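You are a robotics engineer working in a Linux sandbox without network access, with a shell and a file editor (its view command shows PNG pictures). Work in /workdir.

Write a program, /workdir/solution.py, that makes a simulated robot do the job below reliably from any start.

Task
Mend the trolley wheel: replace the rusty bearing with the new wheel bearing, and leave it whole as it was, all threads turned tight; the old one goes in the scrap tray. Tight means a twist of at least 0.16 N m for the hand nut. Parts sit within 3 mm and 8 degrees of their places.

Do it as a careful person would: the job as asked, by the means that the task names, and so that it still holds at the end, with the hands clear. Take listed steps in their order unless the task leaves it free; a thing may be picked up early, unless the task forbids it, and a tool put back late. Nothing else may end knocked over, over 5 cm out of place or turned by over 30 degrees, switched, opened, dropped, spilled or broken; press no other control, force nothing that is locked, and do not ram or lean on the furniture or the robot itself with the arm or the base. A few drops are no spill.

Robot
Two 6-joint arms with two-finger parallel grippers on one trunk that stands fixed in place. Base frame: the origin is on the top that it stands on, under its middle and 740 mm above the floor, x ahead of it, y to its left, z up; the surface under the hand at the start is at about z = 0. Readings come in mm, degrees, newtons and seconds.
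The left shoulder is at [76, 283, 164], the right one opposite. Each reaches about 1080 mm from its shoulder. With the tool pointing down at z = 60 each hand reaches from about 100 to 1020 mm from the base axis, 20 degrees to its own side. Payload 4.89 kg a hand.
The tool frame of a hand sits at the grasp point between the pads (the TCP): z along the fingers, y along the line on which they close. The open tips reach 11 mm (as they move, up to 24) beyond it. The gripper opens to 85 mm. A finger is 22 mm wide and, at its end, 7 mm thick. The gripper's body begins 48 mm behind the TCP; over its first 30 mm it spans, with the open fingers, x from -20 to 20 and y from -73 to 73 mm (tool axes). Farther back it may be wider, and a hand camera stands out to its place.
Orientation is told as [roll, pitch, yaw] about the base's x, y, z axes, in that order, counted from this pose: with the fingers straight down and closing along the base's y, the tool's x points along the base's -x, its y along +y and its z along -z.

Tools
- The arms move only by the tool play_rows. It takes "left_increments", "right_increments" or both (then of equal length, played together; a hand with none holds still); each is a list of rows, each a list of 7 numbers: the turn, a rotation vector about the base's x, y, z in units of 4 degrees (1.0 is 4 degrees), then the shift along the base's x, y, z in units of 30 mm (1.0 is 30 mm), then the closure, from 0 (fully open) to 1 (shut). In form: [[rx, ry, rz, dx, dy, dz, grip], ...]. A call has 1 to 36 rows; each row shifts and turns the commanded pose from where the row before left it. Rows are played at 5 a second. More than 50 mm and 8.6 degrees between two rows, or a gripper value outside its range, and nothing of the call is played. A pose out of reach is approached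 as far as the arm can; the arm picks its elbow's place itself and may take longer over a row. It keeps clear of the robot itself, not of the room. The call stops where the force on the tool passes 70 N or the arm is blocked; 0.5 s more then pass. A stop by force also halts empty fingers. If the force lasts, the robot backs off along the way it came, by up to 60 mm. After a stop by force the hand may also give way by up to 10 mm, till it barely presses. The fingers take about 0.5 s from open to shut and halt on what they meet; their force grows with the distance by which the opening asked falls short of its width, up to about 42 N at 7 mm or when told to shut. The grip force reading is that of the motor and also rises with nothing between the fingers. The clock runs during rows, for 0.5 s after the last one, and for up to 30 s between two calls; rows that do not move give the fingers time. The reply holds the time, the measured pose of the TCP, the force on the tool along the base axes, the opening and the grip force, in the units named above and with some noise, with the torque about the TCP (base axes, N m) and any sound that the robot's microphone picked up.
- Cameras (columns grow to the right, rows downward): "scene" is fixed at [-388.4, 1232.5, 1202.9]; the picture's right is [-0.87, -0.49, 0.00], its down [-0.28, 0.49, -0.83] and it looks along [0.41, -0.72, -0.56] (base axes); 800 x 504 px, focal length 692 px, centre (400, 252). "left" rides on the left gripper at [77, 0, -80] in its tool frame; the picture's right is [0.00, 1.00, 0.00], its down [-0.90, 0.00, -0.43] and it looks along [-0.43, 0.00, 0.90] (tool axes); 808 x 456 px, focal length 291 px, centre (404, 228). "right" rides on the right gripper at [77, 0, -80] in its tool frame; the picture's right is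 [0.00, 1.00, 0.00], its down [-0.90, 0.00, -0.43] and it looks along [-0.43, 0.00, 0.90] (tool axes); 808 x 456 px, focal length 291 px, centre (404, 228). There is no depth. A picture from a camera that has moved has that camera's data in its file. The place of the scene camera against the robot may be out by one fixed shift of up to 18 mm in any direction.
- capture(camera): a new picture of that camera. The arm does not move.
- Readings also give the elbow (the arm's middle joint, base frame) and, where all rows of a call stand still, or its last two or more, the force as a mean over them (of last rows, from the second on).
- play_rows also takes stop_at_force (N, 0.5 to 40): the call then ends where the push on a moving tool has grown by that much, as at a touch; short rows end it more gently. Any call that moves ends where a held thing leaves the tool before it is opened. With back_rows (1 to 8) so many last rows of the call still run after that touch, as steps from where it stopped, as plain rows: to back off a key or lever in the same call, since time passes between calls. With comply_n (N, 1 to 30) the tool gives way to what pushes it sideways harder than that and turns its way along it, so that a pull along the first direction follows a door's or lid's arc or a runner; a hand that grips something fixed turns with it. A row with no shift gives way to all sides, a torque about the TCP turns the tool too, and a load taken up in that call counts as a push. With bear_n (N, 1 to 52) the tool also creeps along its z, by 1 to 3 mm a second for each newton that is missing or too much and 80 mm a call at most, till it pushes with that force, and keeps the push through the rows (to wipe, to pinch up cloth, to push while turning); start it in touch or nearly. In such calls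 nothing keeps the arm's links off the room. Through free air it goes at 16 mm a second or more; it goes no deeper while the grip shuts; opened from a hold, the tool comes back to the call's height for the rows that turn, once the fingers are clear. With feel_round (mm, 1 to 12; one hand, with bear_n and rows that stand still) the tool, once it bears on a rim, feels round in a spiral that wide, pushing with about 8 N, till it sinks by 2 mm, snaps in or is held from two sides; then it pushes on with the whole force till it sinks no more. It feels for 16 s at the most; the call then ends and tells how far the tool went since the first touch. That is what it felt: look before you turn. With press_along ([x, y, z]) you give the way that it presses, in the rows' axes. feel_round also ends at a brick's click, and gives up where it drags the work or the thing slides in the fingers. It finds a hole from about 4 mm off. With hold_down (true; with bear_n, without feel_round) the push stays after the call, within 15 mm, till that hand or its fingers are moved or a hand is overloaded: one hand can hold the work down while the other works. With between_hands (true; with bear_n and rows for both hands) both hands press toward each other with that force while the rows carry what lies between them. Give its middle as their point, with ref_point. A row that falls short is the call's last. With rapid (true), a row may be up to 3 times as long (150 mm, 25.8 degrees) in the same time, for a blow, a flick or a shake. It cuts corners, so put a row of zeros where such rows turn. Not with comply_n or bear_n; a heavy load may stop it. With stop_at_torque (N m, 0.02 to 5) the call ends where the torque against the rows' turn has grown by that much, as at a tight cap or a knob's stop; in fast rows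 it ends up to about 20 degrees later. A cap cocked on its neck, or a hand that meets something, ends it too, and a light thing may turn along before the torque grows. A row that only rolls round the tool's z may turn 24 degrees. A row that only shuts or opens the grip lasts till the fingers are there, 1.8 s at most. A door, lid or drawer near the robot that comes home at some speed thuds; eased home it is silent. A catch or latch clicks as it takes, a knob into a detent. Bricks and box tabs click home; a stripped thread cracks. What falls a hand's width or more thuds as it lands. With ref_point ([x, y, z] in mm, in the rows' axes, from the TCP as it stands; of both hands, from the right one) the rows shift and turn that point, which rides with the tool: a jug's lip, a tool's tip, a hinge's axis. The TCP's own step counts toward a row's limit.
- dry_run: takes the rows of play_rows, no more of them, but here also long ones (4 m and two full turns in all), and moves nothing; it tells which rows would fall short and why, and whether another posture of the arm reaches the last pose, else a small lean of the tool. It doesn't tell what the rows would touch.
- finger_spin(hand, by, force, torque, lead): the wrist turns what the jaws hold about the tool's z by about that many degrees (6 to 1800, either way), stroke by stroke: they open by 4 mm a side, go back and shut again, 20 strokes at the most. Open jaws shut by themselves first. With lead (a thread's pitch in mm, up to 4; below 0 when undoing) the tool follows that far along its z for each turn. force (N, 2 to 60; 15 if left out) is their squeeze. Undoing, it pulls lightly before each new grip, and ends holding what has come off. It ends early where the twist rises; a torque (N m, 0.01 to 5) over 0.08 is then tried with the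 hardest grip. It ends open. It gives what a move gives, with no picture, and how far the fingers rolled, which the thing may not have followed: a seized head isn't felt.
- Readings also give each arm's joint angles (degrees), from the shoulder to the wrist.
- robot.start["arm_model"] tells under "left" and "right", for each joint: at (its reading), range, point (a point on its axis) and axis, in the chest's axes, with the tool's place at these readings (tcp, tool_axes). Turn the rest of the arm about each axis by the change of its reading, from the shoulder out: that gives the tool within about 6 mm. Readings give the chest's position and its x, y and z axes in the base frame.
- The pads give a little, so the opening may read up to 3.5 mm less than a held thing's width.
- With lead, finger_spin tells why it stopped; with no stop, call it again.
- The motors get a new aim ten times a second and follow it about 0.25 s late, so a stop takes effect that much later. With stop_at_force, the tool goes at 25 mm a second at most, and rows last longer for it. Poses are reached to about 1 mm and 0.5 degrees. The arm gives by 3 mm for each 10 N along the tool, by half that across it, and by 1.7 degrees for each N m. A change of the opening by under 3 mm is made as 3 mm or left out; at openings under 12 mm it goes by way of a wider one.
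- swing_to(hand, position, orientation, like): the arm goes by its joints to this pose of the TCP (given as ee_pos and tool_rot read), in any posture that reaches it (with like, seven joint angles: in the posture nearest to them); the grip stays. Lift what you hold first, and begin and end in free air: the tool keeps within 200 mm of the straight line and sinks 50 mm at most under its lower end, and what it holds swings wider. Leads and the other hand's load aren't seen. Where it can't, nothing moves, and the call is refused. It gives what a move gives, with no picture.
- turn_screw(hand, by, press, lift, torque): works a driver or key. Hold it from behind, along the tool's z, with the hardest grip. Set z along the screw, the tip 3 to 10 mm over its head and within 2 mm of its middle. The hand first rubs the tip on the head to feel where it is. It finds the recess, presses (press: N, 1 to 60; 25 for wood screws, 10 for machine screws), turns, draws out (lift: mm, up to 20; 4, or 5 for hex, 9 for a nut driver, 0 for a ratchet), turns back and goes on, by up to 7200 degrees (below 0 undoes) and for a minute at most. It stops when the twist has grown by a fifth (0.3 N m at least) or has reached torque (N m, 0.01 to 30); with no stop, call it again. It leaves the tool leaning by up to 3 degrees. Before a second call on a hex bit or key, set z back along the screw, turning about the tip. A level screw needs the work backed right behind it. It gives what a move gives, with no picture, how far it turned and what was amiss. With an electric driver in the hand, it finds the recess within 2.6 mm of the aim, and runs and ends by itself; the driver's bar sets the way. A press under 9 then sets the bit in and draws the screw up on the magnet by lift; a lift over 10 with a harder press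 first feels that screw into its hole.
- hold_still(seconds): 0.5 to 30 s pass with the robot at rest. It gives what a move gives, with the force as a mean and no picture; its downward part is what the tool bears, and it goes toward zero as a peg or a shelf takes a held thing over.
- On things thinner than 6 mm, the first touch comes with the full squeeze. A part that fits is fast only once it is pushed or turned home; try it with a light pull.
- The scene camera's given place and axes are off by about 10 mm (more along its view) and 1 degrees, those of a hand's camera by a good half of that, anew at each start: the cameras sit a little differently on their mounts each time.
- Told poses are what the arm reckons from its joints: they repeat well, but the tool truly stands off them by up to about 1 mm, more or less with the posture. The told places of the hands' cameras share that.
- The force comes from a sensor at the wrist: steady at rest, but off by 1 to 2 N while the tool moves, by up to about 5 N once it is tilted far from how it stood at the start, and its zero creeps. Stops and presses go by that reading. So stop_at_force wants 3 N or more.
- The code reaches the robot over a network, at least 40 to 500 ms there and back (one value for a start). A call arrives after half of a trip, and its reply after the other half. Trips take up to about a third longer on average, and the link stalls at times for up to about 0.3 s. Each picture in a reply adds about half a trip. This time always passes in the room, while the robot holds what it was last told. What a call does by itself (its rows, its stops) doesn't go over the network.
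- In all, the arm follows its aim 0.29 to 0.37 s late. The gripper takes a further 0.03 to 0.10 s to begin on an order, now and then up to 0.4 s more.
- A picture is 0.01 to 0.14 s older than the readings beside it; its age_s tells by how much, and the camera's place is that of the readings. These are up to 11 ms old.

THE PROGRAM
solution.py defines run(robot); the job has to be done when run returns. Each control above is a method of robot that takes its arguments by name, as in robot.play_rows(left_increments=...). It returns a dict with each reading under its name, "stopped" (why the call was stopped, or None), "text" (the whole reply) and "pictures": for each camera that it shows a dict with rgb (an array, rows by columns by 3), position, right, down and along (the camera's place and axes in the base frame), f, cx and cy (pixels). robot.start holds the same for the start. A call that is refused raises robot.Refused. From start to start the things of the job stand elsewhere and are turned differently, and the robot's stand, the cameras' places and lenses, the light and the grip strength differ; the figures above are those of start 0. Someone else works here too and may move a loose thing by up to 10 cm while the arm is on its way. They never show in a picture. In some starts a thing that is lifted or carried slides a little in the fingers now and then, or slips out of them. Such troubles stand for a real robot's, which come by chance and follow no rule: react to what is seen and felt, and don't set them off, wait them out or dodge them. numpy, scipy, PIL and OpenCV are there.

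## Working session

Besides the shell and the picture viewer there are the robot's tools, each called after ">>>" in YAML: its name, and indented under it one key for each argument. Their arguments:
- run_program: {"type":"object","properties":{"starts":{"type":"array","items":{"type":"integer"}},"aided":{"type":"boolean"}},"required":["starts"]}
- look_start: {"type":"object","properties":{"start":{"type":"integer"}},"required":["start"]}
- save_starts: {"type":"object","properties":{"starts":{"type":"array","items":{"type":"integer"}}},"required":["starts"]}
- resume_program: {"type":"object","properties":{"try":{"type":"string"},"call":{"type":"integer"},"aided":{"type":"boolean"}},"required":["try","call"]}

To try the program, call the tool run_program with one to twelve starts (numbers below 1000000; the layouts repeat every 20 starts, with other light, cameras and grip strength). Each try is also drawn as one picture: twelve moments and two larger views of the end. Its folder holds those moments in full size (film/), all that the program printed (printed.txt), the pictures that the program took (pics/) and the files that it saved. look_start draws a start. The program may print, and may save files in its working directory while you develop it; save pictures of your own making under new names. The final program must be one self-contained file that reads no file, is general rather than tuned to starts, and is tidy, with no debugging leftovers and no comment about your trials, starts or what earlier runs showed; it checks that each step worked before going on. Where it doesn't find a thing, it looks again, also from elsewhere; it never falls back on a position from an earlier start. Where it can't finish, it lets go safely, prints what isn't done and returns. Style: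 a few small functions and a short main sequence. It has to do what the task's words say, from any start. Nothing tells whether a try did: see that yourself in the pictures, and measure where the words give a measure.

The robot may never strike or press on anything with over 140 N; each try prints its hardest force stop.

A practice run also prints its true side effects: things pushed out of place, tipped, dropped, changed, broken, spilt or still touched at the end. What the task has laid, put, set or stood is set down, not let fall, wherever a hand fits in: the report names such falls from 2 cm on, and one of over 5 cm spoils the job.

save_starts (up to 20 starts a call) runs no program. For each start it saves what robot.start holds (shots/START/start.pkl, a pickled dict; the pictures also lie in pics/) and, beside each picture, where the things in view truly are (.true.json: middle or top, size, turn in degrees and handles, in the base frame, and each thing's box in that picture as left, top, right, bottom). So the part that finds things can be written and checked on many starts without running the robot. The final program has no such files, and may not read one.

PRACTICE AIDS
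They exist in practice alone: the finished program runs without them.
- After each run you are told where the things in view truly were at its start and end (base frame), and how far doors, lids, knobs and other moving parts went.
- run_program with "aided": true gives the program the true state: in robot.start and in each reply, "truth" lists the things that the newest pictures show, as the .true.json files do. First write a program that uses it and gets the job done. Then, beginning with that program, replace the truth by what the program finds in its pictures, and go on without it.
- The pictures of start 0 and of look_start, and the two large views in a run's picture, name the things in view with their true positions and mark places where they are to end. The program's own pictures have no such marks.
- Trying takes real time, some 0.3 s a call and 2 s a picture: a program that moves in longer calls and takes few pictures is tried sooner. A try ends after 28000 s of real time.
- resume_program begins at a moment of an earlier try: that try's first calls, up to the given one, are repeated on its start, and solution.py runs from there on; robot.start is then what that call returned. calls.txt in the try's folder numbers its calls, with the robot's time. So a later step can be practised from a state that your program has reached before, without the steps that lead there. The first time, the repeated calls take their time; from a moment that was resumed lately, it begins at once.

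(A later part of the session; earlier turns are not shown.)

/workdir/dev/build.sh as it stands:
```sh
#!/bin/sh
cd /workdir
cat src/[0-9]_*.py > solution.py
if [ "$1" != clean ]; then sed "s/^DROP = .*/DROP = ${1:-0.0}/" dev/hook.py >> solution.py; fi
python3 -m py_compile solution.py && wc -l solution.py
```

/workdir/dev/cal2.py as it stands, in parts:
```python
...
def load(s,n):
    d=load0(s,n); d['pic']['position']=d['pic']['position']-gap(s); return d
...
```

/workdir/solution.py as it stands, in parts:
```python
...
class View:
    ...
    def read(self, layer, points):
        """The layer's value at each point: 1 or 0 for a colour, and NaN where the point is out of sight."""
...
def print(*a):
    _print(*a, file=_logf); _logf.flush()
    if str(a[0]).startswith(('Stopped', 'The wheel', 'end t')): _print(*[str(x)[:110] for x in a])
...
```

```bash
cd /workdir && cat src/4_job.py
```

```text
# Handling

class Job:
    """The hand at the bench."""

    def __init__(self, robot):
        self.hand = Hand(robot)
        self.bench = None
        self.missed = np.empty((0, 5))  # the poses in which the hand has tried for a part in vain
        self.shoulders = np.array([robot.start['arm_model'][side]['point'][0][:2] for side in ('right', 'left')])

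    def headroom(self, pose, width, margin, floor=0, **ignored):
        """How far the hand, and any load that isn't ignored, are above whatever is within margin of them."""
        points, radii = arm_points(pose, width, self.shoulders[0])
        if self.hand.grip and not ignored:
            points = np.vstack([points, self.hand.grip.part.points(self.hand.grip.part_at(pose))])
            radii = np.pad(radii, (0, len(points) - len(radii)))
        ground = self.bench.height(points, radii + margin, **ignored) if self.bench else LEAFLET_SIZE[2]
        return (points[:, 2] - radii - np.maximum(ground, floor)).min()

    def hand_poses(self, grip, place, yaws=YAWS):
        """The poses in which the open hand is clear when it has the part in this place, the best first."""
        ranked = []
        for yaw in yaws:
            pose = grip.hand_at(np.r_[place[:4], yaw])
            floor = place[2] - grip.part.depth(place[3])
            pose[2] = max(pose[2], floor + 1.5 + finger_reach(grip.width, pose[3]))
            clear = sum(self.headroom(pose, grip.width + SPARE, margin, but=grip.part,
                                      axle=not self.bench.on_axle(place)) > 0 for margin in (2, 10, 22))
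            off_wall = np.isfinite(self.headroom(pose, grip.width + SPARE, 30))
            if clear and off_wall and apart(wrist_at(pose), self.shoulders[0]) > 250:
                misses = (apart(pose, self.missed) < 15) & (abs((yaw - self.missed[:, 4] + 90) % 180 - 90) < 40)
                ranked.append((abs(yaw - 90 * (pose[3] < 0)) - 100 * clear + 400 * misses.sum(), pose))
        return [pose for _, pose in sorted(ranked, key=lambda entry: entry[0])]

    def route(self, goal, beyond):
        """The legs up, across and down to the goal, if the hand can get there and beyond. Loads are carried low."""
        hand, start = self.hand, self.hand.pose
        first, last = (np.r_[wrist_at(pose), 0, pose[4]] for pose in (start, goal))
        for via in ([], [first, np.r_[self.shoulders[0] + 300, 0, 0, (start[4] + goal[4]) / 2], last]):
            flat = np.array(steps([pose * (1 - UP) for pose in (start, start, *via, goal)], 30))
            height = np.array([15 - self.headroom(pose, hand.width, 25, WHEEL.height) for pose in flat])
            if np.isinf(height).any() and not via:
                continue
            height = maximum_filter(height.clip(max=350), 3)
            height = np.minimum(np.maximum.accumulate(height), np.maximum.accumulate(height[::-1])[::-1])
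            if np.linalg.norm(flat - flat[0], axis=1).max() < 8:
                height[:] = max(start[2], goal[2])
            height = np.maximum(height, 0 if hand.grip else np.linspace(start[2], goal[2], len(flat)))
            across = flat + height[:, None] * UP
            if hand.can_reach([*across, goal, beyond]):
                return across[:1], across[1:], [goal]
        return None

    def go(self, goals, above=0):
        """Bring the hand so far above the first of the goals that it can reach. Gives that goal, or None."""
        for goal in goals:
            route = self.route(goal + above * UP, goal)
            if route:
                for leg in route:
                    if np.linalg.norm(leg[-1] - self.hand.pose) > 1.5:
                        self.hand.move(*leg)
                return goal
        return None

    def look(self):
        return self.hand.look(self.bench.canopies() if self.bench else [])

    def views_from(self, choices):
        """A picture from each list of poses in which the hand can reach one."""
        return [self.look() for poses in choices if self.go(poses) is not None]

    def survey(self, yaw=0):
        """Pictures of the whole table from high up."""
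        stands = (380, -280, 0), (350, -280, 25), (300, 0, 25), (380, 120, 0)
        return self.views_from([np.array([x, y, 420, pitch, yaw])] for x, y, pitch in stands)

    def look_at(self, point, distance, yaws=(-45, 45, 135)):
        """Pictures of a point from several sides."""
        def poses(yaw):
            for pitch, extra, turn in lattice([0, -25, 25, 45], [0, 50, 100], [0, 30]):
                pose = np.r_[point[:3] - attitude(pitch, yaw + turn).apply([0, 0, distance + extra]), pitch, yaw + turn]
                if self.headroom(pose, self.hand.width, 30) > 10:
                    yield pose
        return self.views_from(map(poses, yaws))

    def map_bench(self, yaw):
        """Find the axle, set the camera right by looking at the wheel from several sides, and map the table."""
        views = self.survey(yaw)
        axle, fit = find_axle(views)
        if fit < 0.35:
            raise Trouble('the wheel is not to be seen')
        self.bench = Bench(views, axle)
        close = self.views_from([np.r_[axle, 0, 0, 0] + offset] for offset in (
            (0, 0, 270, 0, 0), (0, 0, 200, 0, 0), (0, -90, 210, 0, 0), (0, -30, 210, LEAN, 75),
            (0, 0, 200, 0, 160), (0, 0, 270, 0, 160)))
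        axle, misfit = calibrate(close, self.hand.mount, axle)
        if misfit > 1 or len(close) < 4:
            raise Trouble('the wheel does not look as it should')
        self.bench = Bench(views + close, axle)
        self.search(NEW_BEARING, views + close)

    def search(self, part, views, where=True):
        """Go through what looks like the part from afar, in these cells, till a closer look bears it out."""
        bench, found, best = self.bench, None, FAINT
        bench.poses.pop(part, None)
        right, left = apart(CELLS, self.shoulders[:, None])
        taken = np.any([occupied(views, 2 * part.depth(pitch) - 2) for pitch in part.rests], 0)
        taken |= apart(CELLS, bench.axle) < WHEEL.radius
        within_reach = (right > 200) & (left > 110) & (apart(CELLS, [0, 0]) > 65)
        poses = bench.possible(part, CELLS[where & taken & within_reach], part.rests)
        for witnesses in (2, 2, 1, 1, 1, 1):
            guess, _ = sighting(views, part, poses, witnesses)
            pose, close = guess, self.look_at(guess, 100)
            for reach, pitches in ((30, part.rests), (12, part.propped)):
                pose, fit = sighting(close, part, bench.possible(part, around(pose, reach, 3), pitches), 2)
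                fit *= 0.85 ** (apart(pose, self.missed) < 15).sum()
                if fit > best:
                    found, best = pose, fit
            if best > SEEN:
                break
            poses = poses[np.linalg.norm((poses - guess)[:, :3], axis=1) > 25]
        if found is None:
            raise Trouble(f'the {part.name} is not to be found')
        bench.note(part, found)

    def spot_tray(self):
        for survey in (False, True):
            views = self.survey() if survey else self.look_at(np.r_[self.bench.tray[:2], 0], 200, [0])
            if views:
                tray, fit = find_tray(views, around(self.bench.tray, 140, 8))
                if fit > 0.5:
                    self.bench.tray = tray
                    return
        raise Trouble('the scrap tray is not to be seen')

    def ways_to_grip(self, part):
        """(grip, part's pose, hand's poses): first as it goes on the axle, then those that can right it best."""
        place = self.bench.poses[part]
        sides = [place, place * [1, 1, 1, -1, 1] + [0, 0, 0, 0, 180]] if place[3] % 180 else [place]
        ways = [(grip, side) for grip in part.grips for side in sides if part.lean(side[3]) < 55]
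        if part is not WHEEL and not self.bench.on_axle(place):
            ways += sorted(((part.loose_grip(side[3], pitch), side) for pitch in PITCHES for side in sides),
                           key=lambda way: part.awry(way[0].righting()[0] - way[0].pitch) // 15)
        for grip, side in ways:
            yield grip, side, self.hand_poses(grip, side, side[4] % 360 + [-360, 0] if place[3] % 180 else YAWS)

    def approach(self, part):
        """Bring the open hand over the part. Gives the grip, and the part's pose as that grip has it."""
        for grip, place, poses in self.ways_to_grip(part):
            pose = self.go(poses, HOVER)
            if pose is not None:
                self.hand.open_to(grip.width + SPARE)
                return grip, np.r_[place[:4], pose[4]]
        raise Trouble(f'the {part.name} is out of reach')

    def stays(self, part):
        """Whether one picture shows the part still as it was last seen. Takes down just where it shows it."""
        bench, before = self.bench, self.bench.poses[part]
        poses = np.vstack([before, bench.possible(part, around(before, 9, 3), part.rests)])
        pose, fit = sighting([self.look()], part, poses)
        if fit > FAINT:
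            bench.note(part, pose)
        return fit > FAINT and np.linalg.norm((bench.poses[part] - before)[:4]) < 5

    def examine(self, part):
        """Find out from several sides where and how the part lies."""
        before = self.bench.poses[part]
        self.search(part, [self.look()] + self.look_at(before, 150), apart(CELLS, before) < 130)

    def between_fingers(self, part):
        pose, fit = sighting([self.look()], part, self.bench.poses[part][None])
        return fit > FAINT and apart(pose, self.bench.poses[part]) < 5

    def pick_up(self, part):
        """Grip the part where it is by now, and lift it. True if it is held just as it goes on the axle."""
        hand, bench = self.hand, self.bench
        for by_feel in (False, False, True):
            grip, place = self.approach(part)
            if by_feel or self.stays(part):
                pose = grip.hand_at(np.r_[bench.poses[part][:3], place[3:]])
                self.missed = np.vstack([self.missed, pose])
                if hand.feel_to(pose, 4) and hand.pose[2] > pose[2] + 2.5:
                    raise Trouble(f'something is in the way of the fingers at the {part.name}')
                if by_feel or bench.on_axle(place) or self.between_fingers(part):
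                    break
                hand.move(hand.pose + HOVER * UP)
            self.examine(part)
        hand.close(grip)
        del bench.poses[part]
        self.missed = self.missed[:0]
        self.lift()
        return grip is part.grip and place[3] == 0 and place[2] < part.height / 2 + TRAY_FLOOR + 1

    def lift(self):
        """Raise the load gently; off the axle, if it is on it."""
        hand, part, rise = self.hand, self.hand.grip.part, 15
        place = hand.grip.part_at(hand.pose)
        if self.bench.on_axle(place):
            if part is NUT and place[2] < NUT.seat + THREAD_LENGTH + 5:
                self.unscrew()
            rise = max(AXLE_TOP + 15 + part.height / 2 - hand.grip.part_at(hand.pose)[2], 2)
        if hand.feel_to(hand.pose + rise * UP, 20 if part is CAP else 14):
            hand.let_go()
            raise Trouble(f'the {part.name} is stuck')

    def release(self, place):
        """Let go of the load in this place, draw the hand back, and see how the part has come to rest."""
        hand, part = self.hand, self.hand.grip.part
        hand.let_go()
        self.bench.poses[part] = place
        hand.move(hand.pose + HOVER * UP)
        if not self.stays(part):
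            self.examine(part)

    def set_down(self, spots_for, floor):
        """Stand the load on the first spot that will do, as near to its right way up as the grip allows."""
        hand, grip = self.hand, self.hand.grip
        for pitch in np.subtract(grip.righting(), grip.pitch):
            for spot in islice(spots_for(grip.part), 30):
                pose = self.go(self.hand_poses(grip, np.r_[spot, floor + grip.part.depth(pitch), pitch])[:5], HOVER)
                if pose is not None:
                    hand.feel_to(pose - 12 * UP, 3)
                    if hand.pose[2] < pose[2] + 10:
                        return self.release(grip.part_at(pose))
        raise Trouble(f'there is no room for the {grip.part.name}')

    def spots_for(self, part):
        """Spots in easy reach on the bare table, the roomiest and nearest first. The wheel's spot is kept free."""
        bench, (right, left) = self.bench, apart(CELLS, self.shoulders[:, None])
        ease = np.min([right - 280, 800 - right, left - 270, apart(CELLS, [0, 0]) - 130], 0)
        room = np.minimum(bench.room_for(part), ease)
        if part is not WHEEL and bench.has_wheel():
            for spot in islice(self.spots_for(WHEEL), 1):
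                room = np.minimum(room, apart(CELLS, spot) - WHEEL.radius - part.radius)
        score = np.minimum(room, 50) + 0.15 * np.minimum(ease, 100)
        score -= 0.04 * apart(CELLS, bench.axle) + 0.1 * local(CELLS, bench.leaflet)[0].clip(0)
        score[room < 10] = -np.inf
        while np.isfinite(score.max()):
            spot = CELLS[score.argmax()]
            score[apart(CELLS, spot) < 25] = -np.inf
            if self.hand_poses(part.grip, np.r_[spot, part.height / 2, 0]):
                yield spot

    def park(self):
        self.set_down(self.spots_for, 0)

    def regrip_nut(self, rise, wrist):
        """Open, turn the wrist joint back to this angle and grip the nut again, so high above its seat."""
        self.hand.open_to(NUT.grip.width + 12)
        self.hand.roll(self.hand.wrist - wrist)
        self.hand.move(NUT.grip.hand_at(np.r_[self.bench.axle, NUT.seat + rise, 0, self.hand.pose[4]]))
        self.hand.close(NUT.grip)

    def unscrew(self):
        """Turn the nut, stroke by stroke, till a light pull lifts it."""
        start, lead = NUT.grip.part_at(self.hand.pose)[2] - NUT.seat, THREAD_PITCH * 2 * STROKE / 360
        for stroke in range(14):
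            self.regrip_nut(min(start + stroke * lead, THREAD_LENGTH), STROKE)
            self.hand.roll(2 * STROKE, lead)
            if not self.hand.feel_to(self.hand.pose + 7 * UP, 4):
                return
        self.hand.let_go()
        raise Trouble('the hand nut does not come off')

    def tighten(self):
        """Run the nut down till the twist rises, then turn on in small steps till it is tight."""
        hand, left, small_steps = self.hand, THREAD_LENGTH, 0
        while hand.twist < TIGHT:
            if left < -10:
                raise Trouble('the hand nut does not get tight')
            if hand.wrist > STROKE - 10:
                self.regrip_nut(max(left, 0), -STROKE)
            before, small_steps = hand.wrist, small_steps - 1
            if small_steps > 0:
                hand.roll(-2.5)
            elif hand.roll(before - STROKE, THREAD_PITCH * (before - STROKE) / 360, 10, stop_at_torque=0.08):
                small_steps, hand.twist = 20, 0
            left -= THREAD_PITCH * (hand.wrist - before) / 360
        if left > 3:
            raise Trouble('the hand nut binds before it is down')

    def put_on(self):
        """Lower the load down the axle to its seat, fasten it, let go and see that it sits."""
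        hand, bench, part = self.hand, self.bench, self.hand.grip.part
        pose = self.go(self.hand_poses(part.grip, bench.seated(part)), AXLE_TOP + 15 + part.height / 2 - part.seat)
        if pose is None:
            raise Trouble('the axle is out of reach')
        home = pose[2] + THREAD_LENGTH * (part is NUT)
        for attempt in range(4):
            if attempt:
                hand.play([np.zeros(6)] * 5, bear_n=8, feel_round=4, press_along=[0, 0, -1])
            hand.feel_to(np.r_[hand.pose[:2], home - 9, pose[3:]], 16 if part is CAP else 6)
            if hand.pose[2] < home + 7 and (part is not CAP or 'snap' in hand.told):
                break
        else:
            raise Trouble(f'the {part.name} does not go home on the axle')
        if part is NUT:
            self.tighten()
        self.release(bench.seated(part))
        if (bench.poses[part] != bench.seated(part)).any():
            raise Trouble(f'the {part.name} does not sit in its place')

    def free_hand(self):
        """Put away what the hand still holds, or else open it and draw it back."""
        if self.hand.holds():
            self.lift()
            self.park()
        else:
            self.hand.let_go()
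            self.hand.feel_to(self.hand.pose + HOVER * UP, 10)

    def recover(self, part, attempt):
        """After a mishap, get the hand free and find out where the part is."""
        self.free_hand()
        views = self.look_at(self.hand.pose * (1 - UP), 260, [0])
        views += self.look_at(self.bench.seated(WHEEL), 200, [0, 120]) + self.survey(30 * (attempt % 3 - 1))
        with suppress(Trouble):  # the part may be lying on it
            self.spot_tray()
        self.search(part, views)


# The steps

def take_off(job, part):
    job.pick_up(part)
    job.park()


def scrap(job, part):
    job.pick_up(part)
    job.spot_tray()
    job.set_down(lambda _: [job.bench.tray[:2]], TRAY_FLOOR)
    job.spot_tray()
    if job.bench.off_tray(job.bench.poses[part]) > -10:
        raise Trouble(f'the {part.name} is not in the scrap tray')


def refit(job, part):
    for _ in range(5):
        if job.pick_up(part):
            return job.put_on()
        job.park()
    raise Trouble(f'the {part.name} cannot be gripped the right way up')


def persist(job, step, part, attempts=10):
    for attempt in range(attempts):
        try:
            if attempt:
                job.recover(part, attempt)
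            return step(job, part)
        except Trouble:
            if attempt == attempts - 1:
                raise


def get_ready(robot, job):
    """Move the left arm out of the way and map the bench, from other sides if need be."""
    shift = (np.array([160, 220, 710]) - robot.start['left_ee_pos']) / 30 / 14
    robot.play_rows(left_increments=[[0, 0, 0, *map(float, shift), 0]] * 14)
    for yaw in (0, 40):
        with suppress(Trouble):
            return job.map_bench(yaw)
    return job.map_bench(-40)


def withdraw(job):
    """Leave nothing in the fingers and take the hand well clear."""
    hand = job.hand
    with suppress(Trouble):
        job.free_hand()
    with suppress(Trouble):
        if hand.holds():
            hand.feel_to(hand.pose * (1 - UP), 3)
        hand.let_go()
        hand.feel_to(hand.pose + max(300 - hand.pose[2], 2) * UP, 10)


def run(robot):
    job = Job(robot)
    to_do = [(take_off, part) for part in STACK[:0:-1]] + [(scrap, OLD_BEARING)]
    to_do += [(refit, part) for part in [NEW_BEARING] + STACK[1:]]
    try:
        get_ready(robot, job)
        while to_do:
            persist(job, *to_do[0])
            to_do.pop(0)
        print('The wheel is mended and the rusty bearing is in the scrap tray.')
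    except Trouble as trouble:
        print(f'Stopped, as {trouble}. Not done:',
              ', '.join(f'{step.__name__.replace("_", " ")} the {part.name}' for step, part in to_do))
    withdraw(job)
```

```bash
cd /workdir && dev/build.sh clean && awk 'length > 120 {print FILENAME": "FNR": "length}' solution.py; python3 -m pyflakes solution.py 2>/dev/null; python3 - <<'E'
import re,ast
src=open('solution.py').read()
t=ast.parse(src)
names=set()
for n in ast.walk(t):
    if isinstance(n,(ast.FunctionDef,ast.ClassDef)): names.add(n.name)
for n in t.body:
    if isinstance(n,ast.Assign):
        for x in ast.walk(n.targets[0]):
            if isinstance(x,ast.Name): names.add(x.id)
for n in sorted(names):
    c=len(re.findall(r'\b'+n+r'\b',src))
    if c<2: print('unused',n)
E
grep -n "open(\|truth\|pickle" solution.py; cp solution.py dev/clean_v3.py
```

```text
1108 solution.py
unused run
```

>>> run_program:
  starts: [200,201,202,203,204,205,206,207,208,209]

```text
start 200: the program ran to its end; ended at 896 s after 454 calls; force stops 0; side effects: none; picture: runs/035_start200/film.png
truly, at the start (base frame, mm): thread guard middle [254.0, 82.0, 113.0], turned -90.0 degrees; spoked wheel middle [254.0, 82.0, 72.0], turned -90.0 degrees; axle collar middle [254.0, 82.0, 123.0], turned -90.0 degrees; hand nut middle [254.0, 82.0, 135.0], turned -90.0 degrees; hub cap middle [254.0, 82.0, 156.0], turned -90.0 degrees; scrap tray top [282.0, -180.0, 4.0], turned 27.0 degrees; leaflet middle [497.0, 33.0, 133.0], turned -87.0 degrees; scrap tray middle [282.0, -180.0, 15.0], turned 27.0 degrees
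truly, at the end (base frame, mm): thread guard middle [254.0, 82.0, 113.0], turned -90.0 degrees; spoked wheel middle [254.0, 82.0, 72.0], turned -87.0 degrees; axle collar middle [254.0, 83.0, 123.0], turned -90.0 degrees; hand nut middle [254.0, 82.0, 135.0], turned -159.0 degrees; hub cap middle [254.0, 82.0, 156.0], turned -78.0 degrees; rusty bearing middle [283.0, -180.0, 14.0], turned -75.0 degrees; scrap tray top [282.0, -180.0, 4.0], turned 27.0 degrees; leaflet middle [497.0, 33.0, 133.0], turned -87.0 degrees; scrap tray middle [282.0, -180.0, 15.0], turned 27.0 degrees
The wheel is mended and the rusty bearing is in the scrap tray.

start 201: the program ran to its end; ended at 769 s after 421 calls; force stops 0; side effects: none; picture: runs/035_start201/film.png
truly, at the start (base frame, mm): wheel bearing middle [391.0, -49.0, 10.0], turned 136.0 degrees; wheel bearing middle [354.0, 82.0, 98.0], turned -90.0 degrees; thread guard middle [354.0, 82.0, 32.0], turned -90.0 degrees; thread guard middle [354.0, 82.0, 113.0], turned -90.0 degrees; spoked wheel middle [354.0, 82.0, 72.0], turned -90.0 degrees; axle collar middle [354.0, 82.0, 123.0], turned -90.0 degrees; hand nut middle [354.0, 82.0, 135.0], turned -90.0 degrees; hub cap middle [354.0, 82.0, 156.0], turned -90.0 degrees; rusty bearing middle [354.0, 82.0, 47.0], turned -90.0 degrees; scrap tray top [260.0, -102.0, 4.0], turned 37.0 degrees; leaflet middle [567.0, 0.0, 133.0], turned -83.0 degrees; light switch rocker middle [736.0, 600.0, 453.0], turned to 7.0 degrees (shut -7.0, open 7.0)
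truly, at the end (base frame, mm): wheel bearing middle [354.0, 82.0, 47.0], turned 135.0 degrees; wheel bearing middle [354.0, 82.0, 98.0], turned -90.0 degrees; thread guard middle [353.0, 82.0, 32.0], turned -90.0 degrees; thread guard middle [354.0, 82.0, 113.0], turned -91.0 degrees; spoked wheel middle [354.0, 82.0, 72.0], turned -90.0 degrees; axle collar middle [354.0, 82.0, 123.0], turned -91.0 degrees; hand nut middle [354.0, 82.0, 135.0], turned -127.0 degrees; hub cap middle [354.0, 82.0, 156.0], turned -89.0 degrees; rusty bearing middle [260.0, -100.0, 14.0], turned -60.0 degrees; scrap tray top [260.0, -102.0, 4.0], turned 37.0 degrees; leaflet middle [567.0, 0.0, 133.0], turned -83.0 degrees; scrap tray middle [260.0, -102.0, 15.0], turned 37.0 degrees
truly, parts that move: light switch rocker turns from -7 (shut) to 7 (open) degrees: 7 at the start, 7 to 7 on the way, 7 at the end
The wheel is mended and the rusty bearing is in the scrap tray.

start 202: the program ran to its end; ended at 913 s after 500 calls; force stops 0; side effects: none; picture: runs/035_start202/film.png
truly, at the start (base frame, mm): wheel bearing middle [243.0, -84.0, 10.0], turned 74.0 degrees; thread guard middle [204.0, 32.0, 113.0], turned -90.0 degrees; spoked wheel middle [204.0, 32.0, 72.0], turned -90.0 degrees; axle collar middle [204.0, 32.0, 123.0], turned -90.0 degrees; hand nut middle [204.0, 32.0, 135.0], turned -90.0 degrees; hub cap middle [204.0, 32.0, 156.0], turned -90.0 degrees; scrap tray top [162.0, -270.0, 4.0], turned 132.0 degrees; leaflet middle [459.0, 124.0, 133.0], turned -93.0 degrees
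truly, at the end (base frame, mm): wheel bearing middle [204.0, 33.0, 47.0], turned 59.0 degrees; thread guard middle [204.0, 32.0, 113.0], turned -89.0 degrees; spoked wheel middle [205.0, 33.0, 72.0], turned -90.0 degrees; axle collar middle [204.0, 32.0, 123.0], turned -90.0 degrees; hand nut middle [204.0, 32.0, 135.0], turned -152.0 degrees; hub cap middle [204.0, 32.0, 156.0], turned -90.0 degrees; rusty bearing middle [163.0, -271.0, 14.0], turned -15.0 degrees; scrap tray top [162.0, -270.0, 4.0], turned 132.0 degrees; leaflet middle [459.0, 124.0, 133.0], turned -93.0 degrees; scrap tray middle [162.0, -270.0, 15.0], turned 132.0 degrees
The wheel is mended and the rusty bearing is in the scrap tray.

start 203: the program ran to its end; ended at 707 s after 382 calls; force stops 0; side effects: none; picture: runs/035_start203/film.png
truly, at the start (base frame, mm): wheel bearing middle [28.0, -131.0, 10.0], turned -33.0 degrees; thread guard middle [254.0, 82.0, 113.0], turned -90.0 degrees; spoked wheel middle [254.0, 82.0, 72.0], turned -90.0 degrees; hand nut middle [254.0, 82.0, 135.0], turned -90.0 degrees; hub cap middle [254.0, 82.0, 156.0], turned -90.0 degrees; scrap tray top [279.0, -91.0, 4.0], turned -142.0 degrees; leaflet middle [520.0, 115.0, 133.0], turned -90.0 degrees; scrap tray middle [279.0, -91.0, 15.0], turned -142.0 degrees
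truly, at the end (base frame, mm): thread guard middle [255.0, 82.0, 113.0], turned -90.0 degrees; spoked wheel middle [254.0, 82.0, 72.0], turned -89.0 degrees; hand nut middle [254.0, 82.0, 135.0], turned -156.0 degrees; hub cap middle [254.0, 82.0, 156.0], turned -90.0 degrees; rusty bearing middle [278.0, -89.0, 14.0], turned -60.0 degrees; scrap tray top [279.0, -91.0, 4.0], turned -142.0 degrees; leaflet middle [520.0, 115.0, 133.0], turned -90.0 degrees; scrap tray middle [279.0, -91.0, 15.0], turned -142.0 degrees
The wheel is mended and the rusty bearing is in the scrap tray.

start 204: the program ran to its end; ended at 783 s after 394 calls; force stops 0; side effects: none; picture: runs/035_start204/film.png
truly, at the start (base frame, mm): wheel bearing middle [115.0, -27.0, 10.0], turned -17.0 degrees; thread guard middle [204.0, 82.0, 113.0], turned -90.0 degrees; spoked wheel middle [204.0, 82.0, 72.0], turned -90.0 degrees; hand nut middle [204.0, 82.0, 135.0], turned -90.0 degrees; hub cap middle [204.0, 82.0, 156.0], turned -90.0 degrees; scrap tray top [156.0, -151.0, 4.0], turned 78.0 degrees; leaflet middle [459.0, 51.0, 133.0], turned -88.0 degrees
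truly, at the end (base frame, mm): thread guard middle [204.0, 83.0, 113.0], turned -90.0 degrees; spoked wheel middle [205.0, 82.0, 72.0], turned -90.0 degrees; hand nut middle [204.0, 82.0, 135.0], turned -156.0 degrees; hub cap middle [204.0, 82.0, 156.0], turned -90.0 degrees; rusty bearing middle [154.0, -151.0, 14.0], turned -31.0 degrees; scrap tray top [156.0, -151.0, 4.0], turned 78.0 degrees; leaflet middle [459.0, 51.0, 133.0], turned -88.0 degrees; scrap tray middle [156.0, -151.0, 15.0], turned 78.0 degrees
The wheel is mended and the rusty bearing is in the scrap tray.

start 205: the program ran to its end; ended at 804 s after 438 calls; force stops 0; side effects: none; picture: runs/035_start205/film.png
truly, at the start (base frame, mm): wheel bearing middle [186.0, -180.0, 10.0], turned 53.0 degrees; thread guard middle [304.0, 82.0, 113.0], turned -90.0 degrees; spoked wheel middle [304.0, 82.0, 72.0], turned -90.0 degrees; hand nut middle [304.0, 82.0, 135.0], turned -90.0 degrees; hub cap middle [304.0, 82.0, 156.0], turned -90.0 degrees; scrap tray top [456.0, -131.0, 4.0], turned -3.0 degrees; leaflet middle [552.0, 148.0, 133.0], turned -90.0 degrees; scrap tray middle [456.0, -131.0, 15.0], turned -3.0 degrees
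truly, at the end (base frame, mm): thread guard middle [304.0, 83.0, 113.0], turned -78.0 degrees; spoked wheel middle [304.0, 81.0, 72.0], turned -89.0 degrees; hand nut middle [304.0, 82.0, 135.0], turned -154.0 degrees; hub cap middle [304.0, 82.0, 156.0], turned -99.0 degrees; rusty bearing middle [456.0, -130.0, 14.0], turned -80.0 degrees; scrap tray top [457.0, -131.0, 4.0], turned -3.0 degrees; leaflet middle [552.0, 148.0, 133.0], turned -90.0 degrees; scrap tray middle [457.0, -131.0, 15.0], turned -3.0 degrees
The wheel is mended and the rusty bearing is in the scrap tray.

start 206: the program ran to its end; ended at 731 s after 388 calls; force stops 0; side effects: none; picture: runs/035_start206/film.png
truly, at the start (base frame, mm): wheel bearing middle [51.0, -163.0, 10.0], turned -113.0 degrees; thread guard middle [254.0, -18.0, 113.0], turned -90.0 degrees; spoked wheel middle [254.0, -18.0, 72.0], turned -90.0 degrees; hand nut middle [254.0, -18.0, 135.0], turned -90.0 degrees; hub cap middle [254.0, -18.0, 156.0], turned -90.0 degrees; scrap tray top [366.0, -302.0, 4.0], turned -84.0 degrees; leaflet middle [460.0, 37.0, 133.0], turned -96.0 degrees
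truly, at the end (base frame, mm): thread guard middle [254.0, -17.0, 113.0], turned -90.0 degrees; spoked wheel middle [255.0, -18.0, 72.0], turned -90.0 degrees; hand nut middle [254.0, -18.0, 135.0], turned -126.0 degrees; hub cap middle [254.0, -18.0, 156.0], turned -90.0 degrees; rusty bearing middle [365.0, -302.0, 14.0], turned -89.0 degrees; scrap tray top [366.0, -302.0, 4.0], turned -84.0 degrees; leaflet middle [460.0, 37.0, 133.0], turned -96.0 degrees; scrap tray middle [366.0, -302.0, 15.0], turned -84.0 degrees
The wheel is mended and the rusty bearing is in the scrap tray.

start 207: the program ran to its end; ended at 1285 s after 711 calls; force stops 0; side effects: none; picture: runs/035_start207/film.png
truly, at the start (base frame, mm): thread guard middle [254.0, 82.0, 113.0], turned -90.0 degrees; spoked wheel middle [254.0, 82.0, 72.0], turned -90.0 degrees; axle collar middle [254.0, 82.0, 123.0], turned -90.0 degrees; hand nut middle [254.0, 82.0, 135.0], turned -90.0 degrees; hub cap middle [254.0, 82.0, 156.0], turned -90.0 degrees; scrap tray top [251.0, -193.0, 4.0], turned -95.0 degrees; leaflet middle [486.0, 99.0, 133.0], turned -96.0 degrees; scrap tray middle [251.0, -193.0, 15.0], turned -95.0 degrees
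truly, at the end (base frame, mm): thread guard middle [253.0, 82.0, 113.0], turned -90.0 degrees; spoked wheel middle [254.0, 82.0, 72.0], turned -90.0 degrees; axle collar middle [254.0, 82.0, 123.0], turned -105.0 degrees; hand nut middle [254.0, 82.0, 135.0], turned -139.0 degrees; hub cap middle [254.0, 82.0, 156.0], turned -88.0 degrees; rusty bearing middle [251.0, -199.0, 14.0], turned 8.0 degrees; scrap tray top [252.0, -200.0, 4.0], turned -94.0 degrees; leaflet middle [486.0, 99.0, 133.0], turned -96.0 degrees; scrap tray middle [252.0, -200.0, 15.0], turned -94.0 degrees
The wheel is mended and the rusty bearing is in the scrap tray.

start 208: the program ran to its end; ended at 811 s after 398 calls; force stops 0; side effects: none; picture: runs/035_start208/film.png
truly, at the start (base frame, mm): wheel bearing middle [434.0, -50.0, 10.0], turned 2.0 degrees; wheel bearing middle [354.0, 82.0, 98.0], turned -90.0 degrees; thread guard middle [354.0, 82.0, 32.0], turned -90.0 degrees; thread guard middle [354.0, 82.0, 113.0], turned -90.0 degrees; spoked wheel middle [354.0, 82.0, 72.0], turned -90.0 degrees; axle collar middle [354.0, 82.0, 123.0], turned -90.0 degrees; hand nut middle [354.0, 82.0, 135.0], turned -90.0 degrees; hub cap middle [354.0, 82.0, 156.0], turned -90.0 degrees; leaflet middle [589.0, -1.0, 133.0], turned -94.0 degrees
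truly, at the end (base frame, mm): wheel bearing middle [354.0, 82.0, 47.0], turned 32.0 degrees; wheel bearing middle [354.0, 82.0, 98.0], turned -90.0 degrees; thread guard middle [354.0, 82.0, 32.0], turned -90.0 degrees; thread guard middle [354.0, 82.0, 113.0], turned -90.0 degrees; spoked wheel middle [353.0, 82.0, 72.0], turned -90.0 degrees; axle collar middle [354.0, 82.0, 123.0], turned -90.0 degrees; hand nut middle [354.0, 82.0, 135.0], turned -127.0 degrees; hub cap middle [354.0, 82.0, 156.0], turned -90.0 degrees; rusty bearing middle [208.0, -197.0, 14.0], turned -45.0 degrees; scrap tray top [207.0, -197.0, 4.0], turned -179.0 degrees; leaflet middle [589.0, -1.0, 133.0], turned -94.0 degrees; scrap tray middle [207.0, -197.0, 15.0], turned -179.0 degrees
The wheel is mended and the rusty bearing is in the scrap tray.

start 209: the program ran to its end; ended at 858 s after 426 calls; force stops 0; side effects: none; picture: runs/035_start209/film.png
truly, at the start (base frame, mm): wheel bearing middle [290.0, -70.0, 10.0], turned 148.0 degrees; thread guard middle [354.0, 82.0, 32.0], turned -90.0 degrees; thread guard middle [354.0, 82.0, 113.0], turned -90.0 degrees; spoked wheel middle [354.0, 82.0, 72.0], turned -90.0 degrees; axle collar middle [354.0, 82.0, 123.0], turned -90.0 degrees; hand nut middle [354.0, 82.0, 135.0], turned -90.0 degrees; hub cap middle [354.0, 82.0, 156.0], turned -90.0 degrees; scrap tray top [427.0, -229.0, 4.0], turned -84.0 degrees; leaflet middle [600.0, 82.0, 133.0], turned -89.0 degrees; scrap tray middle [427.0, -229.0, 15.0], turned -84.0 degrees
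truly, at the end (base frame, mm): wheel bearing middle [354.0, 82.0, 47.0], turned 147.0 degrees; thread guard middle [354.0, 82.0, 32.0], turned -90.0 degrees; thread guard middle [355.0, 82.0, 113.0], turned -91.0 degrees; spoked wheel middle [354.0, 82.0, 72.0], turned -90.0 degrees; axle collar middle [353.0, 82.0, 123.0], turned -91.0 degrees; hand nut middle [354.0, 82.0, 135.0], turned -125.0 degrees; hub cap middle [354.0, 82.0, 156.0], turned -89.0 degrees; rusty bearing middle [428.0, -228.0, 14.0], turned -165.0 degrees; scrap tray top [427.0, -229.0, 4.0], turned -84.0 degrees; leaflet middle [600.0, 82.0, 133.0], turned -89.0 degrees; scrap tray middle [427.0, -229.0, 15.0], turned -84.0 degrees
The wheel is mended and the rusty bearing is in the scrap tray.
```

View /workdir/runs/035_start207/film.png

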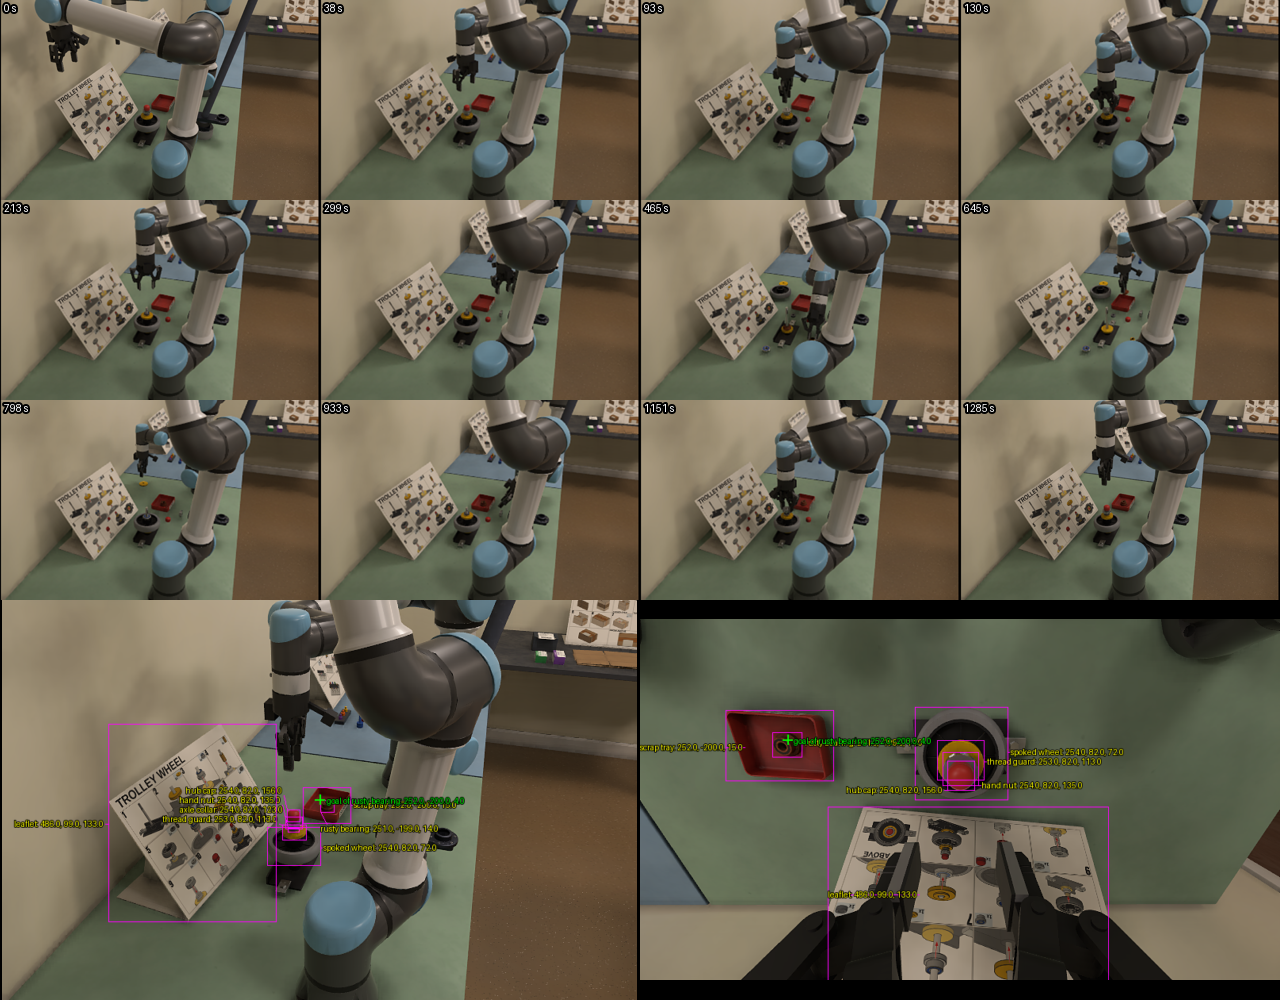

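```bash
cd /workdir && ls runs/035_start207 && head -30 runs/035_start207/calls.txt | cut -c1-260; for s in 200 201 202 203 204 205 206 207 208 209; do echo == $s; grep -i -n "thud\|left the\|leaves\|slip\|slid\|crack\|refus" runs/035_start$s/calls.txt | cut -c1-220; done
```

```text
calls.txt
film
film.png
pics
printed.txt
solution.py
1 3.7 s play_rows
2 4.0 s dry_run
3 6.3 s play_rows
4 6.6 s capture
5 7.0 s dry_run
6 9.2 s play_rows
7 9.5 s capture
8 9.9 s dry_run
9 13.2 s play_rows
10 13.5 s capture
11 14.0 s dry_run
12 16.3 s play_rows
13 16.6 s capture
14 18.1 s dry_run
15 21.4 s play_rows
16 21.7 s capture
17 22.2 s dry_run
18 24.1 s play_rows
19 24.4 s capture
20 24.8 s dry_run
21 26.9 s play_rows
22 27.2 s capture
23 27.7 s dry_run
24 31.1 s play_rows
25 31.4 s capture
26 31.9 s dry_run
27 35.8 s play_rows
28 36.1 s capture
29 36.5 s dry_run
30 38.4 s play_rows
== 200
== 201
== 202
== 203
== 204
== 205
== 206
== 207
== 208
== 209
```

```bash
cd /workdir && ls runs/035_start207/pics | head -8; ls runs/035_start207/pics | wc -l; cat $(ls runs/035_start207/pics/*right.json | head -1) | head -c 700; echo; ls runs/035_start207/film
```

```text
000_left.json
000_left.png
000_right.json
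000_right.png
000_scene.json
000_scene.png
005_right.json
005_right.png
280
{"position": [427.2, -245.6, 420.1], "right": [-0.002, 1.0, 0.0001], "down": [0.9028, 0.0018, 0.4299], "along": [0.4299, 0.001, -0.9028], "f": 290.8, "cx": 404.0, "cy": 228.0, "age_s": 0.036}
00_0s.png
01_38s.png
02_93s.png
03_130s.png
04_213s.png
05_299s.png
06_465s.png
07_645s.png
08_798s.png
09_933s.png
10_1151s.png
11_1285s.png
```

```bash
cd /workdir && cat > dev/recov.py <<'E'
import sys,glob,json,os
run=sys.argv[1]
for d in sorted(glob.glob(f'runs/{run}_start*')):
    calls=[l.split() for l in open(d+'/calls.txt')]
    caps=[(int(c[0]),float(c[1])) for c in calls if c[3]=='capture']
    js=sorted(glob.glob(d+'/pics/*_right.json'))[1:]
    ev=[]
    for (n,t),j in zip(caps,js):
        p=json.load(open(j))['position']
        if p[2]>470 and t>60:
            if not ev or t-ev[-1][1]>25: ev.append([t,t,n,os.path.basename(j)[:3]])
            ev[-1][1]=t
    print(d,len(caps),len(js),'surveys at',[(e[0],e[2],e[3]) for e in ev])
E
python3 dev/recov.py 035
```

```text
runs/035_start200 77 77 surveys at [(439.9, 231, '270')]
runs/035_start201 68 68 surveys at [(474.0, 276, '319')]
runs/035_start202 71 71 surveys at []
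runs/035_start203 55 55 surveys at []
runs/035_start204 55 55 surveys at []
runs/035_start205 74 74 surveys at [(246.4, 147, '178')]
runs/035_start206 55 55 surveys at []
runs/035_start207 137 137 surveys at [(219.2, 121, '149'), (511.9, 292, '335'), (586.8, 339, '385'), (1046.5, 613, '670')]
runs/035_start208 55 55 surveys at []
runs/035_start209 64 64 surveys at []
```

```bash
cd /workdir && cat > dev/evsheet.py <<'E'
import sys,glob,os,cv2,numpy as np
def sheet(d,num,out,before=6,after=10):
    ps=sorted(glob.glob(d+'/pics/*_right.png'))
    i=[os.path.basename(p)[:3] for p in ps].index(num)
    ims=[]
    for p in ps[max(i-before,0):i+after]:
        im=cv2.resize(cv2.imread(p),(484,273),interpolation=cv2.INTER_AREA)
        cv2.putText(im,os.path.basename(p)[:3],(4,18),0,0.6,(0,255,255),2); ims.append(im)
    while len(ims)%4: ims.append(ims[0]*0)
    cv2.imwrite(out,np.vstack([np.hstack(ims[k:k+4]) for k in range(0,len(ims),4)]))
sheet(sys.argv[1],sys.argv[2],sys.argv[3])
E
mkdir -p data/ev; for a in "207 149" "207 335" "207 385" "207 670" "200 270" "201 319" "205 178"; do set -- $a; python3 dev/evsheet.py runs/035_start$1 $2 data/ev/e$1_$2.png; done; ls data/ev
```

```text
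e200_270.png
e201_319.png
e205_178.png
e207_149.png
e207_335.png
e207_385.png
e207_670.png
```

View /workdir/data/ev/e207_149.png

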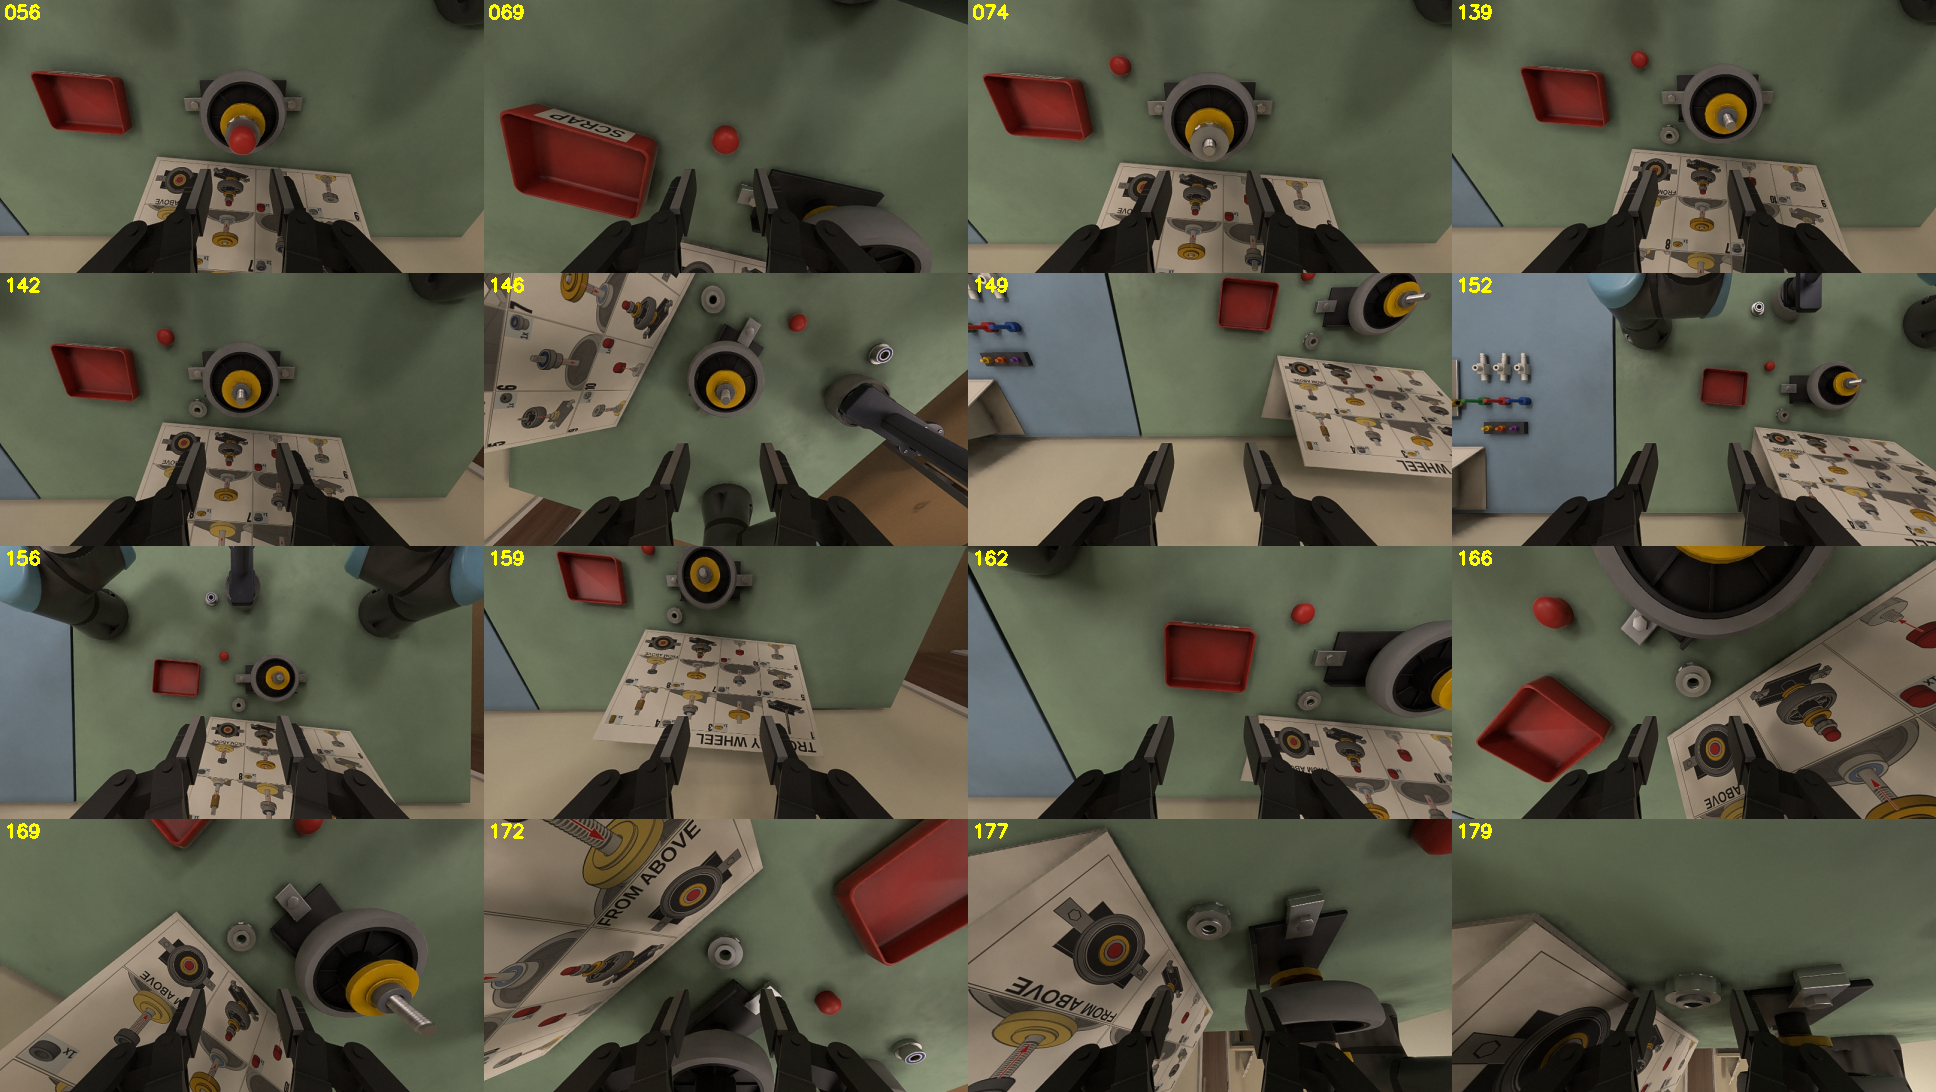

